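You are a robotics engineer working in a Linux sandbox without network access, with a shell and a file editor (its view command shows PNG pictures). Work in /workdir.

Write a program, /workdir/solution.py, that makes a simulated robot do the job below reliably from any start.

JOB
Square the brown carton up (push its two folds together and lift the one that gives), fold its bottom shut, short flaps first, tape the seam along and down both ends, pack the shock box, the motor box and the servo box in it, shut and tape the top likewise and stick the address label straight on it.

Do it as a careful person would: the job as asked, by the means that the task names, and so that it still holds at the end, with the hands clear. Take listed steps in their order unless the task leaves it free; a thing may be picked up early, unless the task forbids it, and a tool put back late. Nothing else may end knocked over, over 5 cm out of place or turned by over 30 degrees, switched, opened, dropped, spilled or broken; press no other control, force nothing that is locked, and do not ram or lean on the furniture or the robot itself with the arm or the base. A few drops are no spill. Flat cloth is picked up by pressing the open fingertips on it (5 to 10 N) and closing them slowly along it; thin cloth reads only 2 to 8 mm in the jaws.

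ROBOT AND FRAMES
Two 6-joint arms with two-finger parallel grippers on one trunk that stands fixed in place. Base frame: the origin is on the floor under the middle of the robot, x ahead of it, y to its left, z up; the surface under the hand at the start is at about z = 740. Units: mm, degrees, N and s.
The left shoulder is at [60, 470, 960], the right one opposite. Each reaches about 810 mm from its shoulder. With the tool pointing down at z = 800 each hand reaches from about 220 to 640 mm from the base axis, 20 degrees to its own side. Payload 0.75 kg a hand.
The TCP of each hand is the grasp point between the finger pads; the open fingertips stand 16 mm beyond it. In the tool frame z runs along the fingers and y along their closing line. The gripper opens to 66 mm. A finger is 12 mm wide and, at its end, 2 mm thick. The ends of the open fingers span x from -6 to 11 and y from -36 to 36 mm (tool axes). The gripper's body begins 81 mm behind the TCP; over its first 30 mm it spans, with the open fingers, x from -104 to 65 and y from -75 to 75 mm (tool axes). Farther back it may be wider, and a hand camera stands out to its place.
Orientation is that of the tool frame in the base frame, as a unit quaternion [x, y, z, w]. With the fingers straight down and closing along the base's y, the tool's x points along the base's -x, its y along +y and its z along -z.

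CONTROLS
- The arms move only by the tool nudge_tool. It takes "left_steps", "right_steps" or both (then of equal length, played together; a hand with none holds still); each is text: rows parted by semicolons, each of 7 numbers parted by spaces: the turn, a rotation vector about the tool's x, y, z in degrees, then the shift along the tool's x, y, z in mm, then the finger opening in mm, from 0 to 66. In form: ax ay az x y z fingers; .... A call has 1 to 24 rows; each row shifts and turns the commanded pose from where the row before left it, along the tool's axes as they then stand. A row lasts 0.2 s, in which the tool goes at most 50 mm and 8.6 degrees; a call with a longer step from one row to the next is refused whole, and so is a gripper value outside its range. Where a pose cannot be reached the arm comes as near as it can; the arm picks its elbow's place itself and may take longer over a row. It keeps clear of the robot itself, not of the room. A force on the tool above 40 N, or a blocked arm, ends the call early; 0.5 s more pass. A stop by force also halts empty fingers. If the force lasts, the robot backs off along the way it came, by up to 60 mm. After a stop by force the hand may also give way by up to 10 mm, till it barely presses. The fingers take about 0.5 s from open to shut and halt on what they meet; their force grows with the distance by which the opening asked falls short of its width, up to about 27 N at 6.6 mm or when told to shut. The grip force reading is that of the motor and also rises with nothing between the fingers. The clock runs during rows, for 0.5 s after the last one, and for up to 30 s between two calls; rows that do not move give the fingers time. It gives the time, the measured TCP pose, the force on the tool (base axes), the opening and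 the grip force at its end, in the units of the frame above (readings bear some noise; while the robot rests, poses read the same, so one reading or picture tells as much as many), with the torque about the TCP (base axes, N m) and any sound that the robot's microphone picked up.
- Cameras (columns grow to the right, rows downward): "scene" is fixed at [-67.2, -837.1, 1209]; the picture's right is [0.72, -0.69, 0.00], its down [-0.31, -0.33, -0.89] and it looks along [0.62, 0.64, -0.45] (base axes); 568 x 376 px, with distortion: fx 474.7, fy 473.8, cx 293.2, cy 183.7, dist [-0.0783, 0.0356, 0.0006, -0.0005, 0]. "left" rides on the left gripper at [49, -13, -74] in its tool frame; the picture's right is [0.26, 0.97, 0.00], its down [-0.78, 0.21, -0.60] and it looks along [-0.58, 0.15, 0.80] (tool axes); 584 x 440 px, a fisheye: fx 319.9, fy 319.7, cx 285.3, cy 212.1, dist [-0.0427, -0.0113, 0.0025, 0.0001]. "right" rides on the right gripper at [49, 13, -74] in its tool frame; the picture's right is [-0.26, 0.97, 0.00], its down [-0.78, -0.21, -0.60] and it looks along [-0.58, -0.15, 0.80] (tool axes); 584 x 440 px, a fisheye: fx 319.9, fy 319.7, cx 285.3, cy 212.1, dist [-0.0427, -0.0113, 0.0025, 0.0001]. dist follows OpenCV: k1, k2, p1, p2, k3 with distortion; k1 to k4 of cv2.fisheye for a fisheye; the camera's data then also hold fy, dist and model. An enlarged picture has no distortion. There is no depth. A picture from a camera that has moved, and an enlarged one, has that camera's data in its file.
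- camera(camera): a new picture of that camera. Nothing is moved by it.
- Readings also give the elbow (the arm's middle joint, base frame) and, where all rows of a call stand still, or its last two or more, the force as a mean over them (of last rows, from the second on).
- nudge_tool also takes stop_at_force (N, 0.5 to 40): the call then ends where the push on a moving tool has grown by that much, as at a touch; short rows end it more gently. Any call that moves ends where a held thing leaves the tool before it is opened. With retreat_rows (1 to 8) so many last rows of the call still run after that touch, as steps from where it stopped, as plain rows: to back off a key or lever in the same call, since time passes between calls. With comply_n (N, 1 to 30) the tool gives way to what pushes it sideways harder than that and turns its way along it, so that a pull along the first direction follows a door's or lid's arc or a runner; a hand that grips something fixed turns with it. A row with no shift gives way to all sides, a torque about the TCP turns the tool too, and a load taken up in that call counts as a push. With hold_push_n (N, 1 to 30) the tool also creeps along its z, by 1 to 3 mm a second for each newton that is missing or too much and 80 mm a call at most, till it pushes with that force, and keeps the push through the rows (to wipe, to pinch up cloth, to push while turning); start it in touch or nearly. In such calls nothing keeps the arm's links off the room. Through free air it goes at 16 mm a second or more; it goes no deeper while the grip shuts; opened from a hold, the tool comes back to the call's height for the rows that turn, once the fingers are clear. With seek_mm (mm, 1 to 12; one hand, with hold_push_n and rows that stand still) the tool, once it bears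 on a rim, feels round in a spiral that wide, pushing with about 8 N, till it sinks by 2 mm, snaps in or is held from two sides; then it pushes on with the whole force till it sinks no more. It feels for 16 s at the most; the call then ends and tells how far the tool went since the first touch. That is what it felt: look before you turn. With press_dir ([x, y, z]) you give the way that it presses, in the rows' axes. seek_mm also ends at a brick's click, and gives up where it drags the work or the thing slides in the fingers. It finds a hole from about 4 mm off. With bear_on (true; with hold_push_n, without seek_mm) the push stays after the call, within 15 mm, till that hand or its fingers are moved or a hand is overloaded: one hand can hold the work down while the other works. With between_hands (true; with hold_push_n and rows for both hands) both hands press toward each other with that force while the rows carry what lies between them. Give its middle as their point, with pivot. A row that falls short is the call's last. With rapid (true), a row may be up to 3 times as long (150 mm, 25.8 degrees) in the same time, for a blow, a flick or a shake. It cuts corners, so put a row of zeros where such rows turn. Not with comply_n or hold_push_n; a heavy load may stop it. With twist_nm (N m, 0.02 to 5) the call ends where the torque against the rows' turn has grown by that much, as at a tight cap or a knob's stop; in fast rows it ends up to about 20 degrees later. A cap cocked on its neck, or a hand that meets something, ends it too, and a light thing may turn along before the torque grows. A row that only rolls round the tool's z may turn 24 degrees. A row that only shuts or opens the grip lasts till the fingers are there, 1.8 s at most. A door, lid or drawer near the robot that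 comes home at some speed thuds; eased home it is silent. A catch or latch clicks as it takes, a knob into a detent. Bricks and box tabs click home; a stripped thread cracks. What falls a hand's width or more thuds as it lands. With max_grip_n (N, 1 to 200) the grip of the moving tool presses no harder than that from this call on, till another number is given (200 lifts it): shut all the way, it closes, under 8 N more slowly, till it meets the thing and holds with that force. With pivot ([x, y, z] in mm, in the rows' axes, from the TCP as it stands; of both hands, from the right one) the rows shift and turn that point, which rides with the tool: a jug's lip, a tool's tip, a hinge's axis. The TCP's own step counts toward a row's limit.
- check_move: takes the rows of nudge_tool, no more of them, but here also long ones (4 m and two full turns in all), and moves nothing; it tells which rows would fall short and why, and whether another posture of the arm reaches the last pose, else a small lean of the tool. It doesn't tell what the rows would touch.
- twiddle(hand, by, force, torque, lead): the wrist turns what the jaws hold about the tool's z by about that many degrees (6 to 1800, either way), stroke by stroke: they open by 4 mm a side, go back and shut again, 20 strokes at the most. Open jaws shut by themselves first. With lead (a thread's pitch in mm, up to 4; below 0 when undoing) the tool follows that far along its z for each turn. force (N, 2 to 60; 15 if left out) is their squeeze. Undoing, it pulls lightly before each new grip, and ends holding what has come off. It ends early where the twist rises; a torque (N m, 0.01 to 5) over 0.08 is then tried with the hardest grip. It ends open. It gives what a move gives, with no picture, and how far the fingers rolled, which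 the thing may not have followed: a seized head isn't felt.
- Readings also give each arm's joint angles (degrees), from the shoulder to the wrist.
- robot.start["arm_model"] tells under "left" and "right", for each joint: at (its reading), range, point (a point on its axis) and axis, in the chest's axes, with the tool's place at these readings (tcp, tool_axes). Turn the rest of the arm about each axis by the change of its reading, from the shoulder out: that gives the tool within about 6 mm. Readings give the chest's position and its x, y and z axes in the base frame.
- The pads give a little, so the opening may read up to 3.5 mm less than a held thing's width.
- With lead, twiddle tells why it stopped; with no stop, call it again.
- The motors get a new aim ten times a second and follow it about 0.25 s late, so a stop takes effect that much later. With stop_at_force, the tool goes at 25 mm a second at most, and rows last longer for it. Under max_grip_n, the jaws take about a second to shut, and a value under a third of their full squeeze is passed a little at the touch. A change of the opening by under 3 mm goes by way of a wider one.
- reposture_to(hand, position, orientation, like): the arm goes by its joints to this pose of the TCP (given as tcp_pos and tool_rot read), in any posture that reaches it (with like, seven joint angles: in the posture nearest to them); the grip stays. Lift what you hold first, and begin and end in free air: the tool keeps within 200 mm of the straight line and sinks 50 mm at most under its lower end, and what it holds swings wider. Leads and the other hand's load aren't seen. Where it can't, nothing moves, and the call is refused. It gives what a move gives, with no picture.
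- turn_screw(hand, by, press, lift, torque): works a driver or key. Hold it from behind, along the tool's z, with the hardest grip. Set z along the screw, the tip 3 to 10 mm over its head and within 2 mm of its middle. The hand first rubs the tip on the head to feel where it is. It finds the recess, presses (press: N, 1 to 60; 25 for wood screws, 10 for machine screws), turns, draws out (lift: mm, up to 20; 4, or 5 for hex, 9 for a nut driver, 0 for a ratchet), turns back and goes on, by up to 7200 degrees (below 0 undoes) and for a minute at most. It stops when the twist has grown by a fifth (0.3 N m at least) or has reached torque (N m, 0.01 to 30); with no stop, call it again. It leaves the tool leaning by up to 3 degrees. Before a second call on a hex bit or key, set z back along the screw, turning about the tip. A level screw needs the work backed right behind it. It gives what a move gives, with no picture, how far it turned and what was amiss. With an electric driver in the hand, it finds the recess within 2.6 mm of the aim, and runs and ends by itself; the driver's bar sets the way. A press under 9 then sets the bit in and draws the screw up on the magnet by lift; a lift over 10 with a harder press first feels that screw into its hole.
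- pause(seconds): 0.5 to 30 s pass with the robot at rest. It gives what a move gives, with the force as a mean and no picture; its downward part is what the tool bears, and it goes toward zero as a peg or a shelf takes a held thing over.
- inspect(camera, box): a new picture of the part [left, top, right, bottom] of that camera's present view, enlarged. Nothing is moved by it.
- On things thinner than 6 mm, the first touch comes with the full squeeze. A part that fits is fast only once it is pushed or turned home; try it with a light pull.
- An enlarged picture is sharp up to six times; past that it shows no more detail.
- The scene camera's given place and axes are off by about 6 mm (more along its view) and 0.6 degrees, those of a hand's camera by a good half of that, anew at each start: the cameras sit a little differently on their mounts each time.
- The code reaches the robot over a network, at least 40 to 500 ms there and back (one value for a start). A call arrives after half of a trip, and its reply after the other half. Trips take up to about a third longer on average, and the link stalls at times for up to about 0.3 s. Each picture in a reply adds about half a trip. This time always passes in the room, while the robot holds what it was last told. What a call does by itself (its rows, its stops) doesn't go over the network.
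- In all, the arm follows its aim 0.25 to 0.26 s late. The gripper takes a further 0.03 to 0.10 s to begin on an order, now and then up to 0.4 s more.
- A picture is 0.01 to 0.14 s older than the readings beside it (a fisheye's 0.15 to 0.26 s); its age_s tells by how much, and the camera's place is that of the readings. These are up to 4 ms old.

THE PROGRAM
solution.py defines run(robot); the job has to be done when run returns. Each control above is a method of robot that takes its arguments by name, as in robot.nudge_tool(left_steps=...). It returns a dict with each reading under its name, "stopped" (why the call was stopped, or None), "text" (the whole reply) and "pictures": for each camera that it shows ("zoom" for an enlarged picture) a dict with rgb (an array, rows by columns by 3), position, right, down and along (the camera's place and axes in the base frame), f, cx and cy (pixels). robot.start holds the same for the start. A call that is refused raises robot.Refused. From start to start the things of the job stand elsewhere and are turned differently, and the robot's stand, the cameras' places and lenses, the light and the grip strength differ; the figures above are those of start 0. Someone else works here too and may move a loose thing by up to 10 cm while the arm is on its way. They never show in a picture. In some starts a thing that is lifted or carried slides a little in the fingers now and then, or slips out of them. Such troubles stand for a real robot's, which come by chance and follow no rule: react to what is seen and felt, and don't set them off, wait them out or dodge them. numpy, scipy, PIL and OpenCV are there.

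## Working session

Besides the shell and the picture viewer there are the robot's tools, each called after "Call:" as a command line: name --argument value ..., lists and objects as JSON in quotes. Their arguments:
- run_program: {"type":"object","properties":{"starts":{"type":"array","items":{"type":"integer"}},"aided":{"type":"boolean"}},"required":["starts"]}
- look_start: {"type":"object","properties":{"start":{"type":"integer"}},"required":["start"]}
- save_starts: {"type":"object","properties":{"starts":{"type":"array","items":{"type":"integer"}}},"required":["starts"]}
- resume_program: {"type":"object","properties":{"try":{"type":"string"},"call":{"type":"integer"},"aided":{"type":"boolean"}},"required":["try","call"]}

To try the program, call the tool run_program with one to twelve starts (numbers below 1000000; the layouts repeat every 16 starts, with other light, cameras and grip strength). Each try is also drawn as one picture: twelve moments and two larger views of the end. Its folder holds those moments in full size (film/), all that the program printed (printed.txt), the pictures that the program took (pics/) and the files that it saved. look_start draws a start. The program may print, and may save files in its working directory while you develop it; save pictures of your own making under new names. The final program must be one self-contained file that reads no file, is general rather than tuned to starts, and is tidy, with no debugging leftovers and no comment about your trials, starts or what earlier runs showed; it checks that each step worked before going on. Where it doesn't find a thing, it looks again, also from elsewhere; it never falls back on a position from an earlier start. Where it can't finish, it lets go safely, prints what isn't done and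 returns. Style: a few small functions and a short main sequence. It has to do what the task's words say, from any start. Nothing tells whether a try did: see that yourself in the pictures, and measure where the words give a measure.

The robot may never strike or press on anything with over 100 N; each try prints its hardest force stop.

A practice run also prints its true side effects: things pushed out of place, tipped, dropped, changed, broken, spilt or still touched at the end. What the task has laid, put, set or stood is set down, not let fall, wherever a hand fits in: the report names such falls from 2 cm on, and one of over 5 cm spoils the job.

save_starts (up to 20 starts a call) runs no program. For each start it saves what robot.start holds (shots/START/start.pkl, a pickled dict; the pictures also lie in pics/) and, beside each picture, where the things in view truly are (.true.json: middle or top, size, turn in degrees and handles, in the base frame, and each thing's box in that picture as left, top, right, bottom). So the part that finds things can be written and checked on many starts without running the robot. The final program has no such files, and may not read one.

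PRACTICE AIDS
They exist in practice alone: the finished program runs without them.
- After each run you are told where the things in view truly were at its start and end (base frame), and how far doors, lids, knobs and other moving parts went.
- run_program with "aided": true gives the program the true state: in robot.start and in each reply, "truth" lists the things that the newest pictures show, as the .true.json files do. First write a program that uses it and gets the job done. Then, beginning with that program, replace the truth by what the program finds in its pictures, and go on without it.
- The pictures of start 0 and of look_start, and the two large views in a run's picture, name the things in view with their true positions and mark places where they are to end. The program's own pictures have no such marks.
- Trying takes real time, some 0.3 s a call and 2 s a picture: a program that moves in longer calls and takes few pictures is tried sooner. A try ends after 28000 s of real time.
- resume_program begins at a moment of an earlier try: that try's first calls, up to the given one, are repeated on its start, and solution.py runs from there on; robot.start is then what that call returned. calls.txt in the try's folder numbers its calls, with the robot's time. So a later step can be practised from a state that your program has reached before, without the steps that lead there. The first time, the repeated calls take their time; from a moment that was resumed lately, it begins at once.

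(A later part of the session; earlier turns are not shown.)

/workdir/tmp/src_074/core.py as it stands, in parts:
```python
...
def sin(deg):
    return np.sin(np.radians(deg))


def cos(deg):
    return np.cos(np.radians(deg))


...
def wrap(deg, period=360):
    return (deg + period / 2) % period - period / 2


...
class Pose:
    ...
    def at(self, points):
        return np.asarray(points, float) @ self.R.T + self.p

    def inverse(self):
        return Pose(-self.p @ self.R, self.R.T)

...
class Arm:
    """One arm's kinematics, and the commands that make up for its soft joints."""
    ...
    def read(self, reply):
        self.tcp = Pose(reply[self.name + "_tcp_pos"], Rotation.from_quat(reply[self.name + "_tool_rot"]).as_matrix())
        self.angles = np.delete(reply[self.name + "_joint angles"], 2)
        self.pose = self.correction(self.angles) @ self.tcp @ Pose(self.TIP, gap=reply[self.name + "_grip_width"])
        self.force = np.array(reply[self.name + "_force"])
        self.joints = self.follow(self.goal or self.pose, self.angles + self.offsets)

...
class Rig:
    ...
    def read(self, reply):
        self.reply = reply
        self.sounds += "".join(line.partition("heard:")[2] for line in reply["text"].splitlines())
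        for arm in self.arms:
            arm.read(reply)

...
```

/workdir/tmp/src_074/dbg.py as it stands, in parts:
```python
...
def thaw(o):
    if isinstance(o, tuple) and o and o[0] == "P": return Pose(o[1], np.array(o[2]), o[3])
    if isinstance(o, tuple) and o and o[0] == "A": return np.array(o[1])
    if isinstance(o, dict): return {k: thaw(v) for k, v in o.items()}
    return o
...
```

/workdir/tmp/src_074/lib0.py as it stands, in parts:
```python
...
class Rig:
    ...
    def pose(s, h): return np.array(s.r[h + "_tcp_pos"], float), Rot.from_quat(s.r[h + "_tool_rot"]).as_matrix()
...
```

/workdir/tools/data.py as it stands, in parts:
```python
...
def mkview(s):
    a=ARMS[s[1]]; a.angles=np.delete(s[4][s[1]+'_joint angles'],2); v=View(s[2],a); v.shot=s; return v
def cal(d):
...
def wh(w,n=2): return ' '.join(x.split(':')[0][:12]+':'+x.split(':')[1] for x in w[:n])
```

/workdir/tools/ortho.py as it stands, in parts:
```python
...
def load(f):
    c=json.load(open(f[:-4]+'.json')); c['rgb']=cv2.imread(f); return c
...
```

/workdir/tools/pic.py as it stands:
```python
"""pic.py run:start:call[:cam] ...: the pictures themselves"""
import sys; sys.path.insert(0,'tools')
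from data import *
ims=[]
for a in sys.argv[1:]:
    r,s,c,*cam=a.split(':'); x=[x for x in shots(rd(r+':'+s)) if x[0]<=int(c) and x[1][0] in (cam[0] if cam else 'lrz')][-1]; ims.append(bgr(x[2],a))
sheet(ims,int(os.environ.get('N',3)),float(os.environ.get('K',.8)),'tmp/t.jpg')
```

```bash
cd /workdir; python3 tools/v.py 74:6403 tm 128 192 | cut -c1-230 | tail -62; python3 - <<'E'
import pickle
log,notes=pickle.load(open('runs/074_start6403/log.pkl','rb'))
for e in log:
    if 125<e[0]<205:
        for t in e[3].get('truth',[]):
            if 'inside' in t['name']: print(e[0],t['top'],t['yaw']%180)
E
```

```text
156 x roll_gun:1088 tape_lid:1147 heard: rip, rip
157 x roll_gun:1088 tape_lid:1149 heard: rip, rip
160 x roll_gun:1088 tape_lid:1156 heard: rip, rip
161 x roll_gun:1088 tape_lid:1156 heard: rip
162 x roll_gun:1088 tape_lid:1156 heard: rip
165 x roll_gun:1088 tape_left_en:1166 heard: rip, rip
167 x roll_gun:1088 tape_left_en:1175 heard: snap
184 fit locate:713 tape_seam:1215 [ 443.4 -295.5 141. 1.7 90. 64. 90. 90. ] q0.64 true [ 441. -287.] 144 @184
189 x roll_quarter:1238 turn_over:1261 left hand out of reach, approached as far as the arm can: row 11 (row 11: the arm can't take that pose from this posture; short by 4.0 mm and 2.0 degrees)
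191 FAIL check_reply:289 roll_quarter:1238 ('a hand cannot reach its place',)
128 351s fold_long_fl:1020 R[ 454 -396 951] e[ 0. -0.9 -1.7] a0 g18.3 f[-5 3 2]
129 352s hold_seam:1002 L[ 346 -246 922] e[1.3 2.7 2.3] a1 g62.1 f[-3 6 19]
130 356s travel:293 locate:711 R[ 337 -485 1163] e[-1. -0.2 -1.5] a1 g65.9 f[ 2 -3 3]
133 363s travel:293 find:687 R[ 442 -639 1048] e[-0.5 0.1 -0.7] a0 g65.9 f[0 0 3]
136 367s travel:293 take_gun:1107 R[ 442 -626 902] e[ 1.8 0.2 -0.1] a0 g54.9 f[1 0 3]
137 370s take_gun:1108 R[ 442 -626 752] e[ 1.6 0.1 -1.6] a0 g54.9 f[0 0 1]
138 374s take_gun:1109 R[ 442 -626 752] e[-0.4 0.8 -3.2] a0 g21.8 f[-1 1 1]
139 378s take_gun:1111 R[ 486 -625 864] e[-1.8 1.1 -6.2] a1 g21.8 f[-6 2 -4]
140 380s take_gun:1112 R[ 486 -625 864] e[-1.4 0.8 -5.1] a1 g21.8 f[-6 2 -3]
141 383s take_gun:1113 R[ 442 -626 1002] e[-0.8 -1.1 -4.8] a1 g21.8 f[ 1 0 -7]
142 389s travel:293 take_gun:1118 R[ 475 -563 1061] e[ 1.1 -1.3 -3.1] a0 g21.8 f[ 6 -3 -3]
143 395s travel:293 take_gun:1118 R[ 486 -507 1120] e[ 2. -1.2 -2.1] a1 g21.8 f[ 7 -3 -1]
144 398s travel:293 take_gun:1118 R[ 486 -484 1150] e[ 1.9 -1.5 -2.4] a1 g21.8 f[ 6 -4 -2]
147 401s travel:293 take_gun:1118 R[ 492 -480 1144] e[ 0. -1.9 -1.3] a0 g21.8 f[ 5 -1 -1]
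150 405s roll_gun:1088 tape_right_e:1132 L[ 346 -246 922] e[2. 2.6 2.3] a1 g62.1 f[-2 3 26] R[ 489 -475 1135] e[ 1.3 -0.9 -2.6] a1 g21.8 f[ 6 -2 -1]
151 408s roll_gun:1088 tape_right_e:1134 L[ 346 -246 922] e[1.6 2.7 2.3] a1 g62.1 f[ 0 0 24] R[ 480 -451 1036] e[ 1.2 -1.5 -2.1] a1 g21.8 f[ 7 -2 -3]
152 414s roll_gun:1088 tape_right_e:1135 L[ 346 -246 922] e[0.1 1.8 2.2] a2 g62.1 f[-4 4 23] R[ 479 -447 1056] e[-5.6 12.7 -5.6] a4 g23.8 f[ 2 -4 -9]
153 417s roll_gun:1088 tape_right_e:1136 L[ 346 -246 922] e[0.1 1.8 2.2] a2 g62.1 f[-2 4 22] R[ 479 -447 1092] e[-5.7 13.9 -5.2] a4 g23.8 f[ 2 -5 -8]
154 421s roll_gun:1088 tape_lid:1145 L[ 346 -246 922] e[0.3 1.9 2.1] a2 g62.1 f[ 0 -5 25] R[ 477 -448 1117] e[-3.8 12.4 -4.3] a5 g21.9 f[ 2 -1 -8]
155 423s roll_gun:1088 tape_lid:1146 L[ 346 -246 922] e[0.3 2. 2. ] a2 g62.1 f[-1 -1 24] R[ 471 -437 1112] e[-0. 1.9 -2.2] a1 g21.9 f[ 5 -1 -2]
156 428s roll_gun:1088 tape_lid:1147 L[ 346 -246 922] e[2.4 2.7 2.4] a1 g62.1 f[ 0 -2 24] R[ 464 -427 1092] e[-0. -1.8 1.1] a2 g21.9 f[ 4 -2 6]
157 432s roll_gun:1088 tape_lid:1149 L[ 346 -246 922] e[2.3 2.9 2.4] a1 g62.1 f[ 0 -1 24] R[ 431 -353 1094] e[-1.4 0.1 0.1] a2 g21.9 f[ 4 -2 6]
158 435s tape_lid:1154 L[ 433 -198 942] e[ 2.6 2.1 -7.1] a1 g66.0 f[-5 4 0]
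159 437s tape_lid:1155 L[ 433 -198 920] e[-0.9 2.8 4.2] a3 g66.0 f[-1 2 21]
160 443s roll_gun:1088 tape_lid:1156 L[ 433 -198 920] e[-3. 1.5 3.5] a4 g66.0 f[-1 2 25] R[ 373 -233 1110] e[-2. 2.8 4.7] a3 g21.9 f[-2 -3 6]
161 448s roll_gun:1088 tape_lid:1156 L[ 433 -198 920] e[-4.5 0.3 3.4] a4 g66.0 f[-1 3 26] R[ 319 -117 1087] e[-2.3 2.3 1. ] a1 g21.9 f[ 0 -5 5]
162 450s roll_gun:1088 tape_lid:1156 L[ 433 -198 920] e[-4.7 0.2 3.5] a4 g66.0 f[-1 2 25] R[ 310 -99 1079] e[-2.1 2.2 -0.8] a1 g21.8 f[ 0 -6 4]
163 455s roll_gun:1088 tape_left_en:1163 L[ 433 -198 920] e[-4.7 0.4 3.4] a5 g66.0 f[ 1 -2 26] R[ 284 -40 1047] e[-0.1 -2.1 -7.8] a1 g21.8 f[ 0 -5 -4]
164 458s roll_gun:1088 tape_left_en:1165 L[ 433 -198 920] e[-4.7 0.5 3.3] a5 g66.0 f[ 2 -3 26] R[ 279 -28 1018] e[ 0.1 -2.7 -1. ] a2 g21.8 f[ 0 0 -1]
165 462s roll_gun:1088 tape_left_en:1166 L[ 433 -198 920] e[-2.4 3.6 3. ] a6 g66.0 f[-2 3 30] R[288 -41 990] e[ 12.1 -14. 0.2] a5 g22.3 f[-2 4 -1]
166 465s roll_gun:1088 tape_left_en:1171 L[ 433 -198 920] e[-0.9 4.6 3.1] a6 g66.0 f[-1 0 30] R[293 -51 976] e[ 10.8 -13.7 0. ] a6 g22.3 f[-3 3 0]
167 469s roll_gun:1088 tape_left_en:1175 L[ 433 -198 920] e[-0.1 4.6 3.2] a6 g66.0 f[-3 4 29] R[ 312 -95 1028] e[ 10. -12.7 -4.8] a5 g22.3 f[ 0 7 -6]
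168 472s roll_gun:1088 withdraw_gun:1183 L[ 433 -198 920] e[0.4 3.2 2.9] a5 g66.0 f[ 3 -2 23] R[ 316 -108 1069] e[ 0.5 -0.2 -2.5] a0 g22.3 f[ 0 7 -4]
169 477s roll_gun:1088 withdraw_gun:1184 L[ 433 -198 920] e[0.3 2.9 2.9] a6 g66.0 f[ 2 -3 25] R[ 485 -468 1168] e[-2.1 -1.1 -3.8] a1 g21.9 f[-4 3 -7]
170 479s roll_gun:1088 withdraw_gun:1184 L[ 433 -198 920] e[0.3 2.9 2.8] a6 g66.0 f[ 2 -1 25] R[ 501 -503 1170] e[-2.7 -2. -4.6] a1 g21.9 f[-4 4 -8]
171 480s put_gun_back:1194 R[ 501 -503 1170] e[-1.9 -2.2 -3.7] a0 g21.9 f[-4 1 -6]
172 486s travel:293 put_gun_back:1195 R[ 493 -545 1103] e[-0.7 -1.9 -1.1] a1 g21.8 f[-4 2 -6]
173 492s travel:293 put_gun_back:1195 R[ 466 -598 1035] e[-1.3 -2. -2. ] a0 g21.8 f[-4 1 -6]
174 495s travel:293 put_gun_back:1195 R[ 442 -626 1002] e[-1.1 -0.5 -1.8] a0 g21.8 f[ 0 0 -2]
175 502s put_gun_back:1196 R[ 454 -626 808] e[-1.2 -2.6 -3.5] a0 g21.8 f[ 2 -1 1]
176 504s put_gun_back:1196 R[ 442 -626 752] e[ 0.1 -2.8 -1.8] a0 g21.9 f[0 1 2]
177 505s put_gun_back:1197 R[ 442 -626 752] e[-1.6 -1.9 -2.7] a0 g54.7 f[-3 0 2]
178 508s put_gun_back:1199 R[ 442 -626 952] e[-1.8 -3.1 -3.7] a0 g54.7 f[ 1 -1 -3]
179 511s tape_seam:1214 L[ 403 -128 1020] e[ 1. -0.1 -4.4] a1 g66.0 f[ 6 -7 -1]
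180 517s travel:293 locate:711 L[ 383 -92 1093] e[ 2.7 0.4 -3.6] a1 g66.0 f[ 5 -5 1] R[ 333 -514 1134] e[-1.2 -0.5 -2.1] a1 g65.9 f[ 4 -3 0]
181 520s travel:293 locate:711 L[ 371 -64 1134] e[ 2. 1.3 -3.3] a1 g66.0 f[ 6 -5 1] R[ 333 -514 1134] e[-2. -0.2 -2.2] a1 g65.9 f[ 3 -2 1]
185 530s travel:293 roll_quarter:1234 L[ 350 -183 997] e[-1.7 -0.6 -1.6] a1 g0.1 f[-2 8 0] R[ 537 -425 950] e[-0.4 1.4 -3.5] a0 g0.0 f[-6 1 0]
186 533s travel:293 roll_quarter:1234 L[ 297 -231 950] e[-1.3 -0.7 -2. ] a0 g0.1 f[-2 6 2] R[ 537 -425 950] e[-0.4 1.3 -3.8] a0 g0.0 f[-4 0 0]
187 536s roll_quarter:1235 turn_over:1261 L[ 319 -249 850] e[ 0.9 0.8 -1.4] a1 g0.1 f[-1 5 5] R[ 515 -407 850] e[-0.2 -2. -3.1] a0 g0.0 f[1 0 1]
188 538s roll_quarter:1236 turn_over:1261 L[ 331 -258 850] e[-0.1 0.8 -2.8] a1 g0.1 f[-2 6 4] R[ 503 -398 850] e[ 0.8 -0.9 -4.3] a1 g0.0 f[10 -1 -3]
189 541s roll_quarter:1238 turn_over:1261 L[ 327 -186 910] e[ 6.1 -45.1 -54.8] a16 g0.1 f[-6 0 -7] R[ 431 -380 910] e[ 46.3 -18.2 -41. ] a15 g0.0 f[14 -9 -3]
192 545s let_go:742 L[ 333 -231 855] e[ 0.4 0.9 -0.7] a0 g12.1 f[ 1 -3 -4]
132 [376.0, -287.0, 912.0] 115.0
135 [376.0, -288.0, 912.0] 115.0
146 [376.0, -288.0, 912.0] 115.0
149 [376.0, -288.0, 912.0] 115.0
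183 [441.0, -287.0, 911.0] 144.0
184 [441.0, -287.0, 911.0] 144.0
201 [405.0, -264.0, 911.0] 134.0
202 [405.0, -264.0, 911.0] 134.0
```

```bash
cd /workdir; python3 tools/lw.py 'tape_left_end|withdraw_gun' 74:6403 74:6412 74:6415 74:6400 74:6405 74:6401 74:6404| cut -c1-330; cat tools/lw.py; python3 tools/pic.py 74:6403:149 74:6403:183 74:6403:184 74:6403:201
```

```text
6403 163 H171 [37 10 -5] | 130,3,-0 l59 f-5,-4 g21.8 | 127,3,-3 l66 f-0,-1 g21.8 | 93,1,-22 l69 f5,-1 g22.3 rr | 82,2,-35 l70 f4,-0 g22.3 | 82,0,-41 l47 f7,-6 g22.3 S | 150,0,-29 l24 f6,-4 g22.3 | -144,2,73 l-9 f4,-7 g21.9 | -177,4,77 l-11 f5,-8 g21.9
6412 156 H171 [49 11 -2] | 132,5,3 l59 f-8,-5 g21.8 | 130,5,-3 l66 f-3,-3 g21.8 | 106,3,-27 l67 f7,-2 g22.7 rrr | 103,3,-41 l66 f7,-0 g23.3 | 99,4,-41 l45 f10,-6 g23.4 S | 150,4,-28 l24 f7,-2 g23.1 | -144,4,77 l-9 f4,-8 g22.0 | -178,5,81 l-11 f4,-9 g22.0 
6412 397 H101 [50 7 0] | 132,3,0 l59 f-8,-4 g21.7 | 132,1,-6 l66 f2,-2 g21.7 | 106,0,-29 l67 f7,-2 g22.5 rr | 103,1,-42 l67 f7,-2 g22.6 r | 98,1,-45 l46 f11,-6 g22.7 SrS | 151,1,-35 l25 f7,-5 g22.7 | -143,1,73 l-9 f3,-6 g22.3 | -176,3,78 l-11 f4,-7 g22.2
6415 157 H171 [ 47 7 -10] | 131,-4,1 l59 f-7,-5 g21.8 | 129,-6,-6 l66 f2,-4 g21.8 | 104,-7,-27 l67 f7,-1 g22.8 rr | 92,-6,-40 l68 f5,-2 g22.9 | 90,-7,-40 l47 f8,-5 g22.9 S | 151,-7,-29 l24 f5,-3 g22.3 | -144,-7,73 l-9 f3,-8 g22.1 | -177,-7,78 l-11 f4,-8 g21.8 
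6415 387 H101 [42 14 -9] | 131,2,-2 l59 f-7,-4 g21.9 | 131,0,-7 l66 f-2,-2 g21.9 | 104,-3,-29 l67 f7,-2 g23.3 rr | 99,-2,-45 l67 f5,-2 g23.8 | 97,-2,-46 l46 f9,-8 g23.8 S | 151,-1,-36 l24 f5,-4 g23.2 | -144,-1,69 l-9 f2,-7 g22.1 | -177,-0,74 l-11 f4,-6 g21.9
6400 156 H171 [50 15 0] | 129,1,4 l59 f-7,-6 g21.8 r | 129,0,-7 l65 f1,-2 g21.8 | 110,-2,-30 l66 f9,-1 g23.2 rr | 109,-2,-44 l66 f9,-2 g23.2 | 105,-1,-44 l45 f11,-5 g23.2 S | 150,-2,-30 l24 f6,-3 g22.6 | -146,0,73 l-9 f3,-8 g21.8 | -177,1,78 l-11 f4,-7 g21.8 
6400 436 H101 [46 11 2] | 128,4,-1 l59 f-6,-4 g21.8 | 128,3,-8 l66 f-2,-3 g21.8 | 109,1,-31 l67 f9,-1 g23.0 rrr | 109,2,-47 l66 f7,-1 g23.2 Sr | 105,3,-47 l45 f11,-8 g23.2 S | 148,2,-36 l24 f6,-5 g22.3 | -146,2,71 l-9 f3,-6 g21.8 | -178,3,75 l-11 f3,-8 g21.8
6405 158 H171 [49 13 -6] | 132,6,2 l59 f-7,-5 g21.5 | 130,6,-5 l66 f-6,-4 g21.5 | 111,3,-29 l66 f7,-2 g23.3 rrr | 111,2,-43 l66 f8,-2 g23.4 | 105,4,-43 l45 f11,-4 g23.4 S | 150,4,-30 l24 f5,-4 g22.7 | -143,5,74 l-9 f4,-8 g21.6 | -177,5,79 l-11 f4,-8 g21.5 
6405 399 H101 [49 11 -3] | 132,4,1 l59 f-6,-4 g21.7 | 131,2,-5 l66 f0,-3 g21.7 | 116,1,-29 l66 f11,-1 g22.9 rrr | 116,2,-44 l66 f11,-1 g22.9 Sr | 111,2,-45 l45 f11,-7 g22.9 S | 150,0,-33 l24 f7,-6 g22.5 | -146,2,73 l-9 f3,-7 g21.9 | -179,2,77 l-11 f3,-7 g21.9
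6401 155 H171 [51 11 -2] | 130,6,4 l59 f-8,-5 g21.6 | 128,5,-3 l66 f-1,-3 g21.6 | 105,2,-27 l66 f7,-2 g23.6 r | 102,4,-41 l66 f7,-2 g25.0 | 95,3,-39 l46 f10,-4 g25.0 S | 149,4,-27 l24 f6,-3 g23.7 | -149,4,76 l-9 f2,-9 g21.7 | -181,3,79 l-11 f3,-8 g21.7 
6401 472 H101 [51 11 -1] | 130,4,0 l59 f-8,-4 g21.8 | 129,4,-7 l66 f0,-2 g21.8 | 109,2,-30 l67 f8,-2 g23.7 rr | 106,2,-45 l67 f8,-2 g24.3 Sr | 100,1,-45 l46 f12,-6 g24.7 S | 149,2,-35 l24 f6,-4 g24.1 | -148,0,76 l-8 f3,-6 g21.9 | -180,1,80 l-10 f4,-8 g21.8
6404 155 H171 [37 10 -5] | 131,6,1 l59 f-7,-5 g21.9 | 130,5,-4 l66 f0,-1 g21.9 | 109,2,-26 l67 f9,-1 g23.0 rrr | 107,3,-41 l67 f9,-1 g23.1 | 100,3,-42 l46 f11,-6 g23.1 S | 150,4,-29 l24 f6,-3 g22.9 | -144,4,74 l-9 f3,-8 g22.2 | -177,5,78 l-11 f3,-7 g22.0 
6404 407 H101 [36 11 -3] | 129,6,-2 l59 f-6,-3 g21.8 | 127,4,-5 l66 f-3,-3 g21.8 | 109,0,-29 l67 f8,-2 g23.4 rr | 106,1,-44 l67 f9,-1 g23.8 Sr | 101,2,-45 l46 f10,-7 g23.9 S | 149,1,-36 l24 f6,-5 g23.0 | -146,4,71 l-9 f3,-5 g21.7 | -177,3,75 l-11 f4,-5 g21.6
"""lw.py regex run:start...: roller place (from the hand's reading) and forces in the carton's frame during run_tape"""
import sys,re; sys.path.insert(0,'tools')
from data import *
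for r in sys.argv[2:]:
    log,notes=pickle.load(open(rd(r)+'/log.pkl','rb')); line=''; last=None
    for e in log:
        if e[1]=='nudge_tool' and e[5][0].startswith(('roll:','roll_gun:')) and re.search(sys.argv[1],e[5][1]):
            n=[x for x in notes if x[0]<e[0] and 'take_gun' in x[2][0] and x[1]=='fit'][-1]; g=thaw(e[4]['g']); C=g['carton']
            if n[0]!=last: line+=f"\n{r[-4:]} {e[0]} H{C.p[2]-740:.0f} {np.round(n[3][0]).astype(int)}"; last=n[0]
            a=Arm('right',1); vars(a).update(thaw(e[4]['right'])); a.read(e[3]); G=C.inverse()@a.pose@gun_grip(*n[3][0]).inverse()
            p=G.at(ROLLER)-8*Z; lean=np.degrees(np.arctan2(-G.R[0,0],-G.R[2,0])); f=C.R.T@a.force
            h=''.join(x.partition('heard:')[2] for x in e[3]['extra']).replace('rip','r').replace('snap','S').replace(', ','').strip()
            line+=f" | {p[0]:.0f},{p[1]:.0f},{p[2]:.0f} l{lean:.0f} f{f[0]:.0f},{f[2]:.0f} g{a.pose.gap:.1f} {h}"
    print(re.sub(' +',' ',line.strip()))
```

View /workdir/tmp/t.jpg

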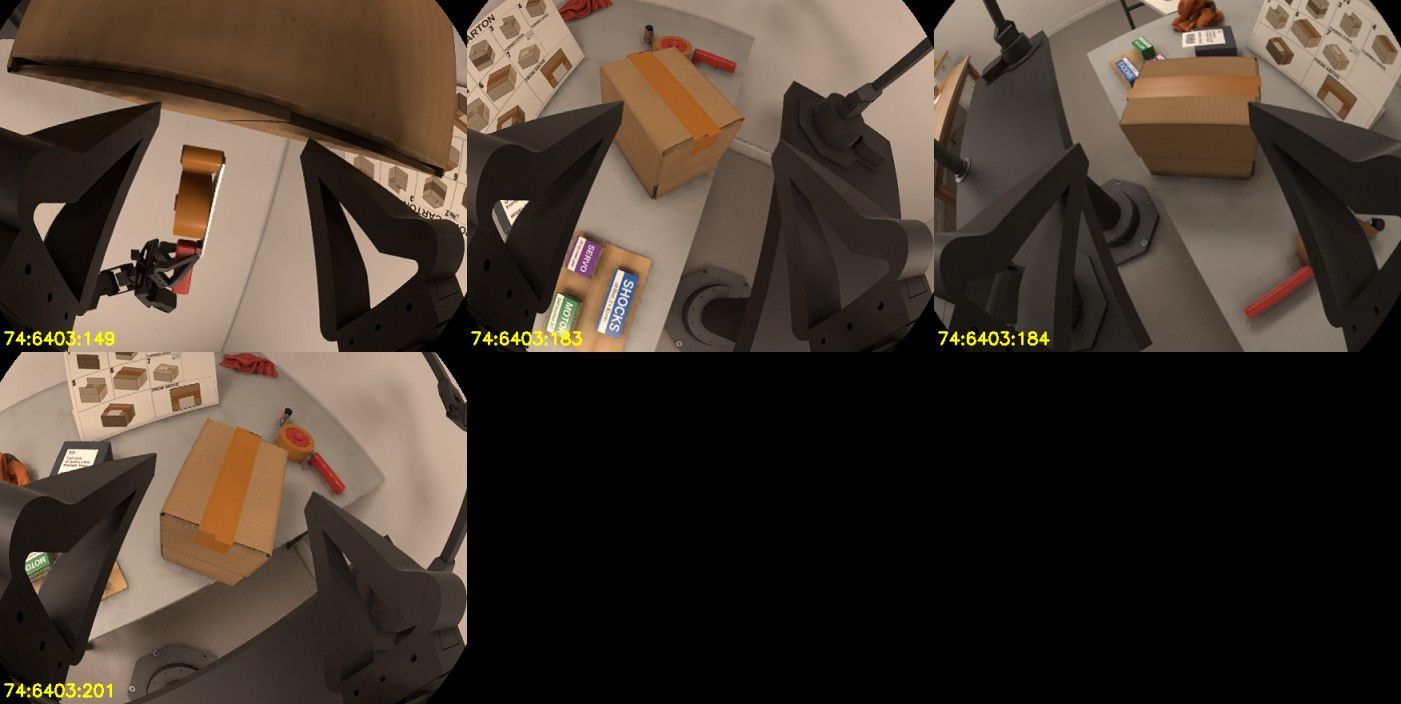

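```bash
cd /workdir; cat > tmp/q.py <<'E'
import numpy as np, pickle, glob, sys
from scipy.optimize import linprog, minimize
P=np.array([(104,76),(104,-76),(-104,76),(-104,-76.)])
def normals(N,cop):
    A=np.c_[np.ones(4),P].T; b=N*np.r_[1,cop]
    n=np.linalg.lstsq(A,b,rcond=None)[0]
    if n.min()<0:
        k=n.argmin(); i=[j for j in range(4) if j!=k]; n=np.zeros(4); n[i]=np.linalg.solve(A[:,i],b)
    return n
D=np.array([(np.cos(a),np.sin(a)) for a in np.linspace(0,2*np.pi,25)[:-1]])
def mu_needed(F,L,inward,H=171,W=1.0,ya=58,Ry=0):
    loads=[((104-inward,-ya,H+7),L),((107,0,H-25),(-F,Ry,-1)),((0,0,H/2),(0,0,-W))]
    f=sum(np.array(b,float) for a,b in loads); m=sum(np.cross(a,b) for a,b in loads)
    N=-f[2]; cop=np.array([m[1]/N,-m[0]/N]); n=normals(N,cop)
    if n.min()<-1e-6: return 9
    Aeq=np.zeros((3,9)); 
    for i in range(4): Aeq[0,2*i]=1; Aeq[1,2*i+1]=1; Aeq[2,2*i]=-P[i,1]; Aeq[2,2*i+1]=P[i,0]
    Aub=np.zeros((96,9))
    for i in range(4): Aub[24*i:24*i+24,2*i:2*i+2]=D; Aub[24*i:24*i+24,8]=-n[i]
    r=linprog(np.eye(9)[8],Aub,np.zeros(96),Aeq,-np.array([f[0],f[1],m[2]]),bounds=[(None,None)]*9)
    return r.x[8] if r.success else 9
for H,W in((171,1),(101,5)):
  for inward in (30,54):
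    print('H',H,'inward',inward,' rows Fx=0,2,4.4,6,8 ; cols Fy=-2,0,2,4,6,8')
    for Fx in (0,2,4.4,6,8): print('  ',' '.join('%.2f'%mu_needed(8,(Fx,Fy,-24),inward,H,W) for Fy in (-2,0,2,4,6,8)))
print('ya', [round(mu_needed(8,(4.4,0,-24),30,ya=y),2) for y in (68,58,52,46)], [round(mu_needed(8,(3,4,-24),30,ya=y),2) for y in (68,58,52,46)])
print('F', [round(mu_needed(F,(4.4,0,-24),30),2) for F in (4,5,6,7,8,10)], [round(mu_needed(F,(3,4,-24),30),2) for F in (0,4,5,6,7,8,10)])
sys.path.insert(0,'tools')
from data import *
for d in sorted(glob.glob('runs/07[34]_start*')):
    try: log,notes=pickle.load(open(d+'/log.pkl','rb'))
    except Exception: continue
    s=d[-4:]; y0=None
    for i,e in enumerate(log):
        t=[t for t in e[3].get('truth',[]) if 'inside' in t['name'] or t['name']=='brown carton']
        if 'tape_left_end' in ' '.join(e[5]):
            st=thaw(e[4]); a=Arm('left',-1); vars(a).update(st['left']); a.read(e[3]); C=st['g']['carton']; y0=C.yaw; q=C.inverse().at(a.pose.at((0,-33,0))); f=C.R.T@a.force; tilt=np.degrees(np.arccos(-a.pose.R[2,2]))
        elif t and y0: s+=' | in%.0f y%.0f tilt%.0f f%s turn %.0f'%(104-q[0],q[1],tilt,np.round(f).astype(int),wrap(t[0]['yaw']-y0,180)); y0=None
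    print(s)
E
python3 tmp/q.py
```

```text
H 171 inward 30  rows Fx=0,2,4.4,6,8 ; cols Fy=-2,0,2,4,6,8
   0.36 0.34 0.35 0.38 0.41 0.46
   0.34 0.29 0.29 0.32 0.36 0.41
   0.41 0.30 0.23 0.27 0.32 0.38
   0.49 0.33 0.24 0.25 0.30 0.36
   0.66 0.40 0.27 0.23 0.29 0.35
H 171 inward 54  rows Fx=0,2,4.4,6,8 ; cols Fy=-2,0,2,4,6,8
   0.36 0.34 0.35 0.37 0.41 0.46
   0.30 0.28 0.29 0.32 0.36 0.41
   0.32 0.22 0.22 0.27 0.32 0.37
   0.35 0.24 0.19 0.25 0.30 0.35
   0.42 0.27 0.18 0.23 0.28 0.35
H 101 inward 30  rows Fx=0,2,4.4,6,8 ; cols Fy=-2,0,2,4,6,8
   0.31 0.29 0.30 0.33 0.36 0.40
   0.27 0.24 0.25 0.28 0.32 0.37
   0.29 0.23 0.20 0.24 0.29 0.35
   0.30 0.24 0.19 0.22 0.28 0.33
   0.32 0.25 0.19 0.21 0.26 0.32
H 101 inward 54  rows Fx=0,2,4.4,6,8 ; cols Fy=-2,0,2,4,6,8
   0.30 0.29 0.30 0.32 0.36 0.40
   0.25 0.24 0.25 0.27 0.32 0.36
   0.24 0.19 0.19 0.23 0.29 0.34
   0.25 0.19 0.17 0.22 0.28 0.33
   0.26 0.19 0.16 0.21 0.26 0.31
ya [np.float64(0.37), np.float64(0.3), np.float64(0.26), np.float64(0.23)] [np.float64(0.31), np.float64(0.3), np.float64(0.29), np.float64(0.28)]
F [np.float64(0.19), np.float64(0.22), np.float64(0.25), np.float64(0.28), np.float64(0.3), np.float64(0.33)] [np.float64(0.19), np.float64(0.19), np.float64(0.21), np.float64(0.24), np.float64(0.27), np.float64(0.3), np.float64(0.37)]
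4802 | in21 y-54 tilt50 f[ 2 -1 26] turn -3 | in23 y-55 tilt50 f[ 2  0 26] turn -3 | in24 y-55 tilt50 f[ 0  1 24] turn -3 | in24 y-56 tilt50 f[ 4  0 24] turn -1 | in21 y-56 tilt50 f[ 3  1 23] turn -1
4803 | in22 y-53 tilt58 f[ 0  1 26] turn -0 | in26 y-58 tilt65 f[ 1  0 23] turn 1
4804 | in21 y-55 tilt50 f[-1  0 21] turn -1 | in22 y-55 tilt50 f[ 2  0 24] turn -0
4805 | in24 y-57 tilt65 f[-1  1 25] turn -2
4806 | in22 y-56 tilt50 f[ 5  0 24] turn 1 | in23 y-58 tilt50 f[ 3  1 24] turn 0
4807 | in23 y-56 tilt50 f[ 3  0 25] turn 1 | in22 y-56 tilt49 f[ 3  1 23] turn 1
4808 | in22 y-55 tilt50 f[-4 -1 26] turn -0 | in21 y-57 tilt50 f[-4 -1 24] turn -1
4812 | in26 y-63 tilt65 f[-2  0 24] turn 32Traceback (most recent call last):
  File "/workdir/tmp/q.py", line 37, in <module>
    st=thaw(e[4]); a=Arm('left',-1); vars(a).update(st['left']); a.read(e[3]); C=st['g']['carton']; y0=C.yaw; q=C.inverse().at(a.pose.at((0,-33,0))); f=C.R.T@a.force; tilt=np.degrees(np.arccos(-a.pose.R[2,2]))
                                                                 ~~~~~~^^^^^^
  File "<string>", line 215, in read
KeyError: 'left_tcp_pos'
```

```bash
cd /workdir; sed -i "s/if 'tape_left_end' in ' '.join(e\[5\]):/if 'tape_left_end' in ' '.join(e[5]) and 'left_force' in e[3]:/; s/runs\/07\[34\]/runs\/074/" tmp/q.py; python3 tmp/q.py | tail -9
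```

```text
6400 | in51 y-56 tilt62 f[ 3  0 29] turn -1 | in52 y-57 tilt64 f[ 3  1 25] turn -1
6401 | in50 y-54 tilt49 f[ 2  0 27] turn 0 | in49 y-57 tilt49 f[ 1  1 27] turn 1
6403 | in27 y-60 tilt64 f[ 5  1 29] turn 29
6404 | in48 y-54 tilt49 f[ 0 -1 30] turn -1 | in51 y-58 tilt50 f[-1 -1 28] turn -1
6405 | in52 y-58 tilt64 f[ 5  2 28] turn 0 | in45 y-58 tilt64 f[ 3  2 27] turn 0
6409 | in50 y-55 tilt49 f[-2  0 30] turn 0 | in52 y-58 tilt49 f[-4  0 28] turn -0
6411 | in34 y-56 tilt62 f[ 1  0 28] turn 0 | in36 y-57 tilt62 f[-5 -3 26] turn 1
6412 | in53 y-58 tilt64 f[ 4  0 28] turn -1 | in43 y-57 tilt62 f[ 1  1 27] turn -1
6415 | in28 y-57 tilt64 f[ 3  2 29] turn 9 | in29 y-61 tilt64 f[-4 -1 24] turn 0
```

```bash
cd /workdir; cat > tmp/q.py <<'E'
import sys; sys.path.insert(0,'tools')
from data import *
import glob,re
for d in sorted(glob.glob('runs/07*_start*')+glob.glob('runs/06[6-9]_start*')):
    try: log,notes=pickle.load(open(d+'/log.pkl','rb'))
    except Exception: continue
    for i,e in enumerate(log):
        x=' '.join(e[3]['extra'])
        if 'reach' in x:
            h=x.split()[0]; h=h if h in('left','right') else 'left'
            a=Arm(h,1 if h=='right' else -1); vars(a).update(thaw(e[4][h])); goal=a.joints.copy()
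            prev=[p for p in log[:i] if h+'_joint angles' in p[3]][-1]
            print(d[5:],e[0],wh(e[5]),re.sub('.*\(row','row',x)[:110]); print('    from',np.delete(prev[3][h+'_joint angles'],2).round(),'at',np.delete(e[3][h+'_joint angles'],2).round(),'goal',goal.round(),'off',a.offsets.round(1))
E
python3 tmp/q.py | cut -c1-220; python3 tools/v.py 74:6415 tm 408 521 | cut -c1-170 | grep -v "travel:293 find"
```

```text
066_start1604 136 travel:291 bend_long_fl:897 row 18: joint 5 at its end (1 is at the shoulder); short by 6.0 mm and 3.0 degrees)
    from [-40. -13. 112.  65. 107.  72.] at [-11.  38.  83.  64. 125. 128.] goal [ -6.  46.  77.  60. 128. 137.] off [ 1.6  0.  -0.1 -4.  -0.9  0.1]
066_start1604 142 let_go:717 row 4: joint 5 at its end (1 is at the shoulder); short by 11.0 mm and 1.0 degrees)
    from [-11.  38.  82.  63. 125. 128.] at [-10.  34.  84.  66. 126. 131.] goal [ -9.  33.  83.  63. 126. 133.] off [ 1.6  0.  -0.1 -4.  -0.9  0.1]
066_start1604 149 travel:291 bend_long_fl:897 row 18: joint 5 at its end (1 is at the shoulder); short by 6.0 mm and 2.0 degrees)
    from [-40. -13. 112.  65. 108.  72.] at [-11.  38.  82.  64. 125. 128.] goal [ -5.  46.  77.  60. 128. 137.] off [ 1.6  0.  -0.1 -4.  -0.9  0.1]
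066_start1604 155 let_go:717 row 4: joint 5 at its end (1 is at the shoulder); short by 11.0 mm and 1.0 degrees)
    from [-11.  38.  82.  63. 126. 128.] at [-10.  34.  84.  66. 126. 131.] goal [ -8.  33.  83.  63. 126. 133.] off [ 1.6  0.  -0.1 -4.  -0.9  0.1]
066_start1604 162 travel:291 bend_long_fl:897 row 18: joint 5 at its end (1 is at the shoulder); short by 6.0 mm and 3.0 degrees)
    from [-40. -14. 112.  65. 108.  72.] at [-11.  38.  83.  64. 125. 128.] goal [ -5.  46.  77.  60. 128. 137.] off [ 1.6  0.  -0.1 -4.  -0.9  0.1]
066_start1604 168 let_go:717 row 4: joint 5 at its end (1 is at the shoulder); short by 11.0 mm and 1.0 degrees)
    from [-11.  38.  82.  63. 125. 128.] at [-10.  33.  84.  66. 126. 131.] goal [ -9.  33.  83.  63. 126. 133.] off [ 1.6  0.  -0.1 -4.  -0.9  0.1]
066_start1610 486 travel:291 stick_label:1227 row 17: the arm can't take that pose from this posture; short by 3.0 mm and 2.0 degrees)
    from [44. 28. 54.  3. 89.  3.] at [ 57.  32.  84.  27.   2. -63.] goal [  64.   33.   99.   62.  -42. -122.] off [ 1.8 -0.1  0.8 -4.3 -2.   0.4]
066_start1615 210 let_go:717 row 6: the arm would meet the other arm; short by 10.0 mm and 0.0 degrees) stopped in row 7 (left hand): the a
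    from [ 52.  54.  50.  61.  29. -63.] at [ 51.  46.  64.  62.  30. -67.] goal [ 53.  39.  48.  42.  39. -47.] off [ 0.6 -0.  -0.  -0.5 -1.7 -3.4]
066_start1615 244 let_go:717 row 13: joint 5 at its end (1 is at the shoulder); short by 5.0 mm and 0.0 degrees)
    from [ -20.   23.   16.  -14.  122. -162.] at [ -19.   11.   23.  -15.  126. -162.] goal [ -20.   16.   12.  -13.  134. -163.] off [-1.5 -0.3  0.   3.5  0.7  1.1]
071_start3201 613 travel:291 stick_label:1259 row 18: joint 4 at its end (1 is at the shoulder); short by 1.0 mm and 5.0 degrees)
    from [ 58.  29.  89.  70. -13. -51.] at [ 58.  31.  84. 103.  -0. -17.] goal [57. 33. 81. 79.  8. 34.] off [ 0.4 -0.2  0.  -0.2  0.7 -0.2]
071_start3215 527 travel:291 stick_label:1256 row 18: the arm can't take that pose from this posture; short by 7.0 mm and 2.0 degrees)
    from [51. 30. 47. -3. 86. 14.] at [ 17.  41.  58. -34.   1.  70.] goal [  0.  45.  66. -78. -44. 122.] off [ 0.6 -0.3  0.2 -0.5 -1.7 -3.6]
073_start4804 601 take_gun:1044 tape_seam:1143 row 2: the arm would meet the robot's body; short by 8.0 mm and 0.0 degrees)
    from [ 12. -44. 153.   4.  72.   6.] at [ 13. -42. 156.   4.  66.   7.] goal [ 15.  -1. 168.   0.  13.   8.] off [ 1.6  0.1 -0.2 -4.  -0.9  0.3]
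073_start4804 633 take_gun:1044 tape_seam:1143 row 7: the arm would meet the robot's body; short by 4.0 mm and 0.0 degrees)
    from [  2. -35. 149.   4.  66. -11.] at [  3. -17. 159.   4.  38. -12.] goal [  4.   3. 162.  -0.  16. -11.] off [ 1.6  0.1 -0.2 -4.  -0.9  0.3]
074_start6403 189 roll_quarter:1238 turn_over:1261 row 11: the arm can't take that pose from this posture; short by 4.0 mm and 2.0 degrees)
    from [ 71.  66.  42. -56.  16. 107.] at [ 68.  57.  57. -47.   4.  94.] goal [ 62.  45.  72. -88. -20. 124.] off [ 1.1 -0.3 -0.1 -0.2 -2.6 -1.8]
074_start6403 207 travel:293 locate:711 row 6: joint 5 at its end (1 is at the shoulder); short by 11.0 mm and 1.0 degrees)
    from [-25.  12.  75.  55. 112.  74.] at [-30.  24.  43.  66. 126.  92.] goal [-32.  27.  36.  70. 129. 101.] off [-1.2 -0.4  0.2  1.4  1.1  5. ]
074_start6403 220 travel:293 locate:711 row 6: joint 5 at its end (1 is at the shoulder); short by 11.0 mm and 1.0 degrees)
    from [-25.  12.  75.  55. 112.  74.] at [-30.  24.  42.  66. 125.  92.] goal [-32.  27.  36.  70. 129. 101.] off [-1.2 -0.4  0.2  1.4  1.1  5. ]
074_start6403 233 travel:293 locate:711 row 6: joint 5 at its end (1 is at the shoulder); short by 11.0 mm and 1.0 degrees)
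    from [-25.  12.  75.  55. 112.  74.] at [-30.  24.  42.  66. 126.  93.] goal [-32.  27.  36.  70. 129. 101.] off [-1.2 -0.4  0.2  1.4  1.1  5. ]
074_start6415 419 travel:293 stick_label:1377 row 10: the arm is stretched; short by 12.0 mm and 3.0 degrees)
    from [ 54.  56.  47.  96. -29.   6.] at [ 56.  58.  43. 103.  -1.  -8.] goal [59. 60. 38. 77. 25.  8.] off [ 0.7 -0.2  0.1 -0.5 -1.7 -3.4]
074_start6415 469 travel:293 locate:711 row 9: the arm can't take that pose from this posture; short by 11.0 mm and 4.0 degrees)
    from [ 71.  34.  88.  66. -18.  33.] at [63. 27. 89. 69. -0. 57.] goal [ 50.  15.  91.  70.  28. 100.] off [ 0.7 -0.2  0.1 -0.5 -1.7 -3.4]
runs/074_start6415 Trouble: a hand cannot reach its place
Trouble: a hand cannot reach its place
408 fit locate:713 tape_seam:1215 [ 376.6 -279.2 115.6 -3.7 90. 90. 90. 102.8] q0.70 true [ 377. -276.] 116 @408
413 fit find_label:576 find:689 [614.7 -85.4 -2.7] q0.60
419 x travel:293 stick_label:1377 left hand out of reach, approached as far as the arm can: row 10 (row 10: the arm is stretched; short by 12.0 mm and 3.0 degrees)
420 FAIL check_reply:289 travel:293 ('a hand cannot reach its place',)
431 fit locate:713 [ 376.7 -279.3 115.4 -3.4 90. 90. 90. 109.7] q0.51 true [ 377. -276.] 116 @431
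436 fit find_label:576 find:689 [ 742.7 -192.2 -26.8] q0.19
439 fit find_label:576 find:689 [ 120. -850. 84.] q0.00
442 fit find_label:576 find:689 [647. 299.2 -88.2] q0.74
453 fit stick_label:1379 [-15.2 -6.5 8.6 40.4 30.4] q0.69
469 x travel:293 locate:711 left hand out of reach, approached as far as the arm can: row 9 (row 9: the arm can't take that pose from this posture; short by 11.0 mm and 4
471 FAIL check_reply:289 travel:293 ('a hand cannot reach its place',)
482 fit locate:713 [ 376.3 -277.8 115.9 -3.7 90. 91.1 90. 117.9] q0.68 true [ 377. -274.] 116 @482
487 fit find_label:576 find:689 [657.7 396.2 -89.9] q0.50
490 fit find_label:576 find:689 [677.2 297.8 -0.1] q0.74
499 fit stick_label:1379 [ 12.9 -2.4 1.6 -10.3 52.2] q0.20
520 fit locate:713 stick_label:1390 [ 376.2 -277.3 116. -3.6 90. 91.1 90. 126.9] q0.67 true [ 377. -274.] 116 @520
520 fit find_label:576 stick_label:1391 [ 388.1 -259.2 -62.2] q0.94
409 1270s travel:293 park:734 R[ 340 -500 1020] e[ 2.4 3.2 -0.9] a0 g65.9 f[3 0 1]
414 1288s travel:293 stick_label:1374 L[511 -97 932] e[ 2.3 1.4 -1.4] a1 g39.9 f[-3 7 2]
415 1289s travel:293 stick_label:1374 L[515 -81 915] e[ 1.3 0.6 -0.6] a0 g39.9 f[-3 6 3]
416 1291s stick_label:1375 L[530 -81 815] e[ 2.5 2.5 -1.1] a0 g39.9 f[-3 7 4]
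417 1298s stick_label:1376 L[580 -84 929] e[ 1.5 0.3 -7.9] a1 g0.0 f[ 3 -4 -5]
418 1300s stick_label:1376 L[580 -84 965] e[ 1.5 -0.3 -7.9] a1 g0.0 f[ 0 -1 -4]
419 1303s travel:293 stick_label:1377 L[ 379 -243 968] e[118.2 52.2 2.4] a30 g0.0 f[-1 3 6]
421 1307s let_go:742 L[ 497 -190 970] e[-0.8 -0.9 -2.4] a0 g12.3 f[0 1 2]
422 1311s let_go:748 L[ 484 -169 1107] e[-0.6 -2. -8.3] a1 g12.3 f[ 4 -6 -1]
424 1314s let_go:742 R[ 340 -500 1020] e[ 1. 2.9 -1.3] a0 g65.9 f[0 0 0]
425 1318s let_go:748 R[ 325 -499 1202] e[ 1.5 2. -3.3] a0 g65.9 f[-2 0 -4]
427 1326s travel:293 locate:711 L[ 459 -118 1146] e[ 1.4 -0.7 -5.5] a1 g65.7 f[ 4 -7 -3] R[ 391 -506 1064] e[-0.7 -0.6 -0.5] a1 g65.9 f[ 1 -1 1]
428 1329s travel:293 locate:711 L[ 366 -52 1064] e[ 0.5 -0.5 -2.9] a0 g65.7 f[ 5 -6 -1] R[ 391 -506 1064] e[-0.9 -0.5 -0.8] a1 g65.9 f[ 0 -1 1]
432 1338s travel:293 park:734 R[ 340 -500 1020] e[-0.7 0.7 1.1] a0 g65.9 f[3 1 2]
443 1367s travel:293 stick_label:1374 L[ 756 340 1002] e[ 0.2 1.7 -1.1] a0 g39.8 f[0 0 1]
444 1370s travel:293 stick_label:1374 L[644 399 915] e[ 1.2 1.4 -1. ] a0 g39.8 f[1 0 1]
445 1372s stick_label:1375 L[644 384 815] e[-1. 0.2 -2.2] a1 g39.8 f[-7 -1 2]
446 1378s stick_label:1376 L[646 334 929] e[-0.2 -0.8 -4.7] a0 g0.0 f[ 5 1 -3]
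447 1380s stick_label:1376 L[646 334 965] e[-1.4 -1.4 -5.3] a1 g0.0 f[ 1 0 -4]
448 1386s travel:293 stick_label:1377 L[ 675 48 1125] e[-3.3 -4.9 -4.4] a1 g0.0 f[-8 6 1]
449 1392s travel:293 stick_label:1377 L[ 455 -198 989] e[-1.8 -0.5 -4.8] a1 g0.0 f[-4 9 1]
450 1395s travel:293 stick_label:1377 L[ 379 -243 968] e[-2.1 -0.6 -6. ] a0 g0.0 f[-3 8 3]
451 1400s travel:293 stick_label:1378 R[ 463 -365 1054] e[-0.6 -0.2 -2. ] a1 g65.9 f[-6 1 -2]
454 1408s stick_label:1382 L[ 371 -226 853] e[ 2.3 0.5 -0.4] a0 g0.0 f[-2 6 6]
455 1414s travel:293 stick_label:1383 R[ 438 -349 937] e[ 0.5 -0.3 -0.7] a1 g29.9 f[7 1 0]
456 1416s travel:293 stick_label:1383 R[ 430 -349 918] e[-0.3 -0.9 -0.1] a0 g29.9 f[ 5 0 -1]
457 1419s press:1371 R[ 411 -309 863] e[-0. 0. 0.2] a0 g29.9 f[0 1 1]
458 1422s press:1372 R[ 411 -309 848] e[-0.7 -0.5 1.4] a1 g30.2 f[-1 -3 15]
459 1424s press:1371 R[ 395 -277 863] e[ 0.1 0.7 -0.7] a0 g30.1 f[ 6 0 -1]
460 1426s press:1372 R[ 395 -277 848] e[-1. -0. 2.9] a0 g30.1 f[-3 -3 16]
461 1428s stick_label:1385 L[ 371 -226 853] e[ 2.8 -0.4 1. ] a1 g8.1 f[ 0 -3 1]
462 1431s stick_label:1386 L[ 354 -190 856] e[ 0.8 -0.3 -4.8] a0 g8.1 f[ 3 -6 -4]
463 1433s stick_label:1387 L[ 329 -136 936] e[ 0.2 -0.4 -6.4] a0 g8.2 f[ 4 -6 -4]
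464 1436s press:1371 R[ 383 -250 863] e[ 0.5 0.7 -0.2] a0 g30.1 f[ 6 1 -2]
465 1438s press:1372 R[ 383 -250 848] e[-0.5 -0.8 1.8] a1 g30.7 f[-2 -4 15]
466 1440s press:1371 R[ 371 -225 863] e[ 0.3 0.7 -0.5] a0 g29.6 f[ 5 2 -1]
467 1442s press:1372 R[ 371 -225 848] e[-0.6 -1.5 1.5] a0 g30.3 f[-1 -5 16]
468 1445s stick_label:1389 R[ 408 -304 968] e[-1. -0.6 -2.1] a0 g29.7 f[ 0 0 -3]
469 1448s travel:293 locate:711 L[ 367 -52 1064] e[-13.9 -63.6 -86.4] a53 g66.1 f[ 3 -6 -4] R[ 412 -403 1014] e[ 1.6 60.6 -28.1] a62 g65.8 f[ 4 1 -2]
472 1453s let_go:742 L[ 353 -116 978] e[-0.3 0.8 -0.7] a0 g66.1 f[ 2 -4 -2]
473 1457s let_go:748 L[ 347 -104 1124] e[ 0.3 0.1 -6.3] a1 g66.1 f[ 1 -1 -3]
475 1460s let_go:742 R[ 413 -342 985] e[-1.9 -0.1 1.1] a0 g65.8 f[4 1 0]
476 1464s let_go:748 R[ 417 -351 1137] e[ 0. -0.8 -1.1] a0 g65.8 f[-6 0 -4]
478 1471s travel:293 locate:711 L[ 403 -82 1152] e[ 0. -0.8 -3.9] a0 g66.1 f[ 3 -8 -2] R[ 408 -460 1088] e[-0. -0.5 0.2] a0 g65.8 f[ 5 -2 1]
479 1476s travel:293 locate:711 L[ 367 -52 1064] e[-0.7 -0.4 -2.9] a0 g66.1 f[ 4 -5 -1] R[ 390 -506 1064] e[-0.1 -0.6 1. ] a1 g65.8 f[ 3 -2 1]
483 1485s travel:293 park:734 R[ 340 -500 1020] e[-0.5 -0.2 0.9] a0 g65.8 f[4 0 2]
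491 1507s travel:293 stick_label:1374 L[577 298 915] e[-0.7 -0.9 0.1] a0 g40.0 f[ 1 -1 1]
492 1510s stick_label:1375 L[592 298 815] e[-1.2 0.4 -0.2] a0 g40.0 f[-3 0 4]
493 1516s stick_label:1376 L[642 298 929] e[-0.8 0.7 -3.4] a0 g0.0 f[ 3 -1 -4]
494 1519s stick_label:1376 L[642 298 965] e[-1.5 0.8 -5.9] a1 g0.0 f[ 0 0 -4]
495 1525s travel:293 stick_label:1377 L[534 -91 982] e[-1.2 -0.6 -4.5] a0 g0.0 f[-4 5 2]
496 1529s travel:293 stick_label:1377 L[ 378 -241 968] e[-1.9 0.6 -4.4] a0 g0.0 f[-5 7 2]
497 1534s travel:293 stick_label:1378 R[ 463 -362 1054] e[-0.6 -0.7 -1.9] a0 g65.8 f[-7 1 -2]
500 1542s stick_label:1382 L[ 371 -225 853] e[-1.3 0.7 -4.4] a1 g0.0 f[-5 6 3]
501 1549s travel:293 stick_label:1383 R[ 438 -347 937] e[-0.2 -1.4 -0.9] a0 g29.6 f[7 0 0]
502 1551s travel:293 stick_label:1383 R[ 430 -347 918] e[ 0. -1.1 -0.3] a0 g29.6 f[ 6 -1 -1]
503 1554s press:1371 R[ 410 -307 863] e[ 0. -0.2 -0.1] a0 g29.6 f[1 0 2]
504 1556s press:1372 R[ 410 -307 848] e[-0.5 -1.9 1.2] a1 g30.2 f[-2 -4 14]
505 1558s press:1371 R[ 395 -275 863] e[ 0.8 -0.1 -0.3] a0 g29.8 f[ 6 0 -2]
506 1560s press:1372 R[ 395 -275 848] e[-1.1 -1.7 1.8] a0 g30.3 f[-2 -4 15]
507 1562s stick_label:1385 L[ 371 -225 853] e[-1.2 -1.2 -0.7] a1 g7.6 f[ 0 -2 1]
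508 1565s stick_label:1386 L[ 353 -189 856] e[-0.5 1.1 -4.7] a0 g8.3 f[ 4 -8 -5]
509 1567s stick_label:1387 L[ 327 -135 936] e[-0.1 -0.4 -3.3] a0 g8.3 f[ 3 -6 -3]
510 1570s press:1371 R[ 382 -248 863] e[-0.2 -0.6 -0.5] a1 g29.7 f[ 5 2 -1]
511 1572s press:1372 R[ 382 -248 848] e[-1.5 -1.6 1.8] a0 g29.8 f[-2 -4 13]
512 1574s press:1371 R[ 370 -223 863] e[ 0. -0.8 -1.1] a0 g29.7 f[ 5 1 -2]
513 1576s press:1372 R[ 370 -223 848] e[-1.1 -2.1 1.6] a0 g30.1 f[-2 -5 16]
514 1580s stick_label:1389 R[ 408 -302 968] e[-0.8 -0.7 -2.1] a0 g29.7 f[ 1 1 -4]
515 1586s travel:293 locate:711 L[ 433 -53 1010] e[-0.6 1.3 -5.2] a1 g65.6 f[ 2 -2 -2] R[ 413 -401 1014] e[-1.3 -0.5 -0.8] a0 g65.7 f[ 4 -1 -1]
516 1592s travel:293 locate:711 L[ 365 -51 1064] e[ 0.1 0.7 -3.3] a0 g65.6 f[ 5 -5 0] R[ 394 -497 1060] e[-1.5 -0.1 -0.6] a1 g65.7 f[ 3 -2 0]
517 1594s travel:293 locate:711 L[ 365 -51 1064] e[-0.2 0.9 -3.2] a0 g65.6 f[ 4 -4 -1] R[ 392 -505 1064] e[-1.2 -0.7 -0. ] a0 g65.7 f[ 3 -2 -1]/workdir/tmp/q.py:13: SyntaxWarning: invalid escape sequence '\('
  print(d[5:],e[0],wh(e[5]),re.sub('.*\(row','row',x)[:110]); print('    from',np.delete(prev[3][h+'_joint angles'],2).round(),'at',np.delete(e[3][h+'_joint angles'],2).round(),'goal',goal.round(),'off',a.offsets.round(1))
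```

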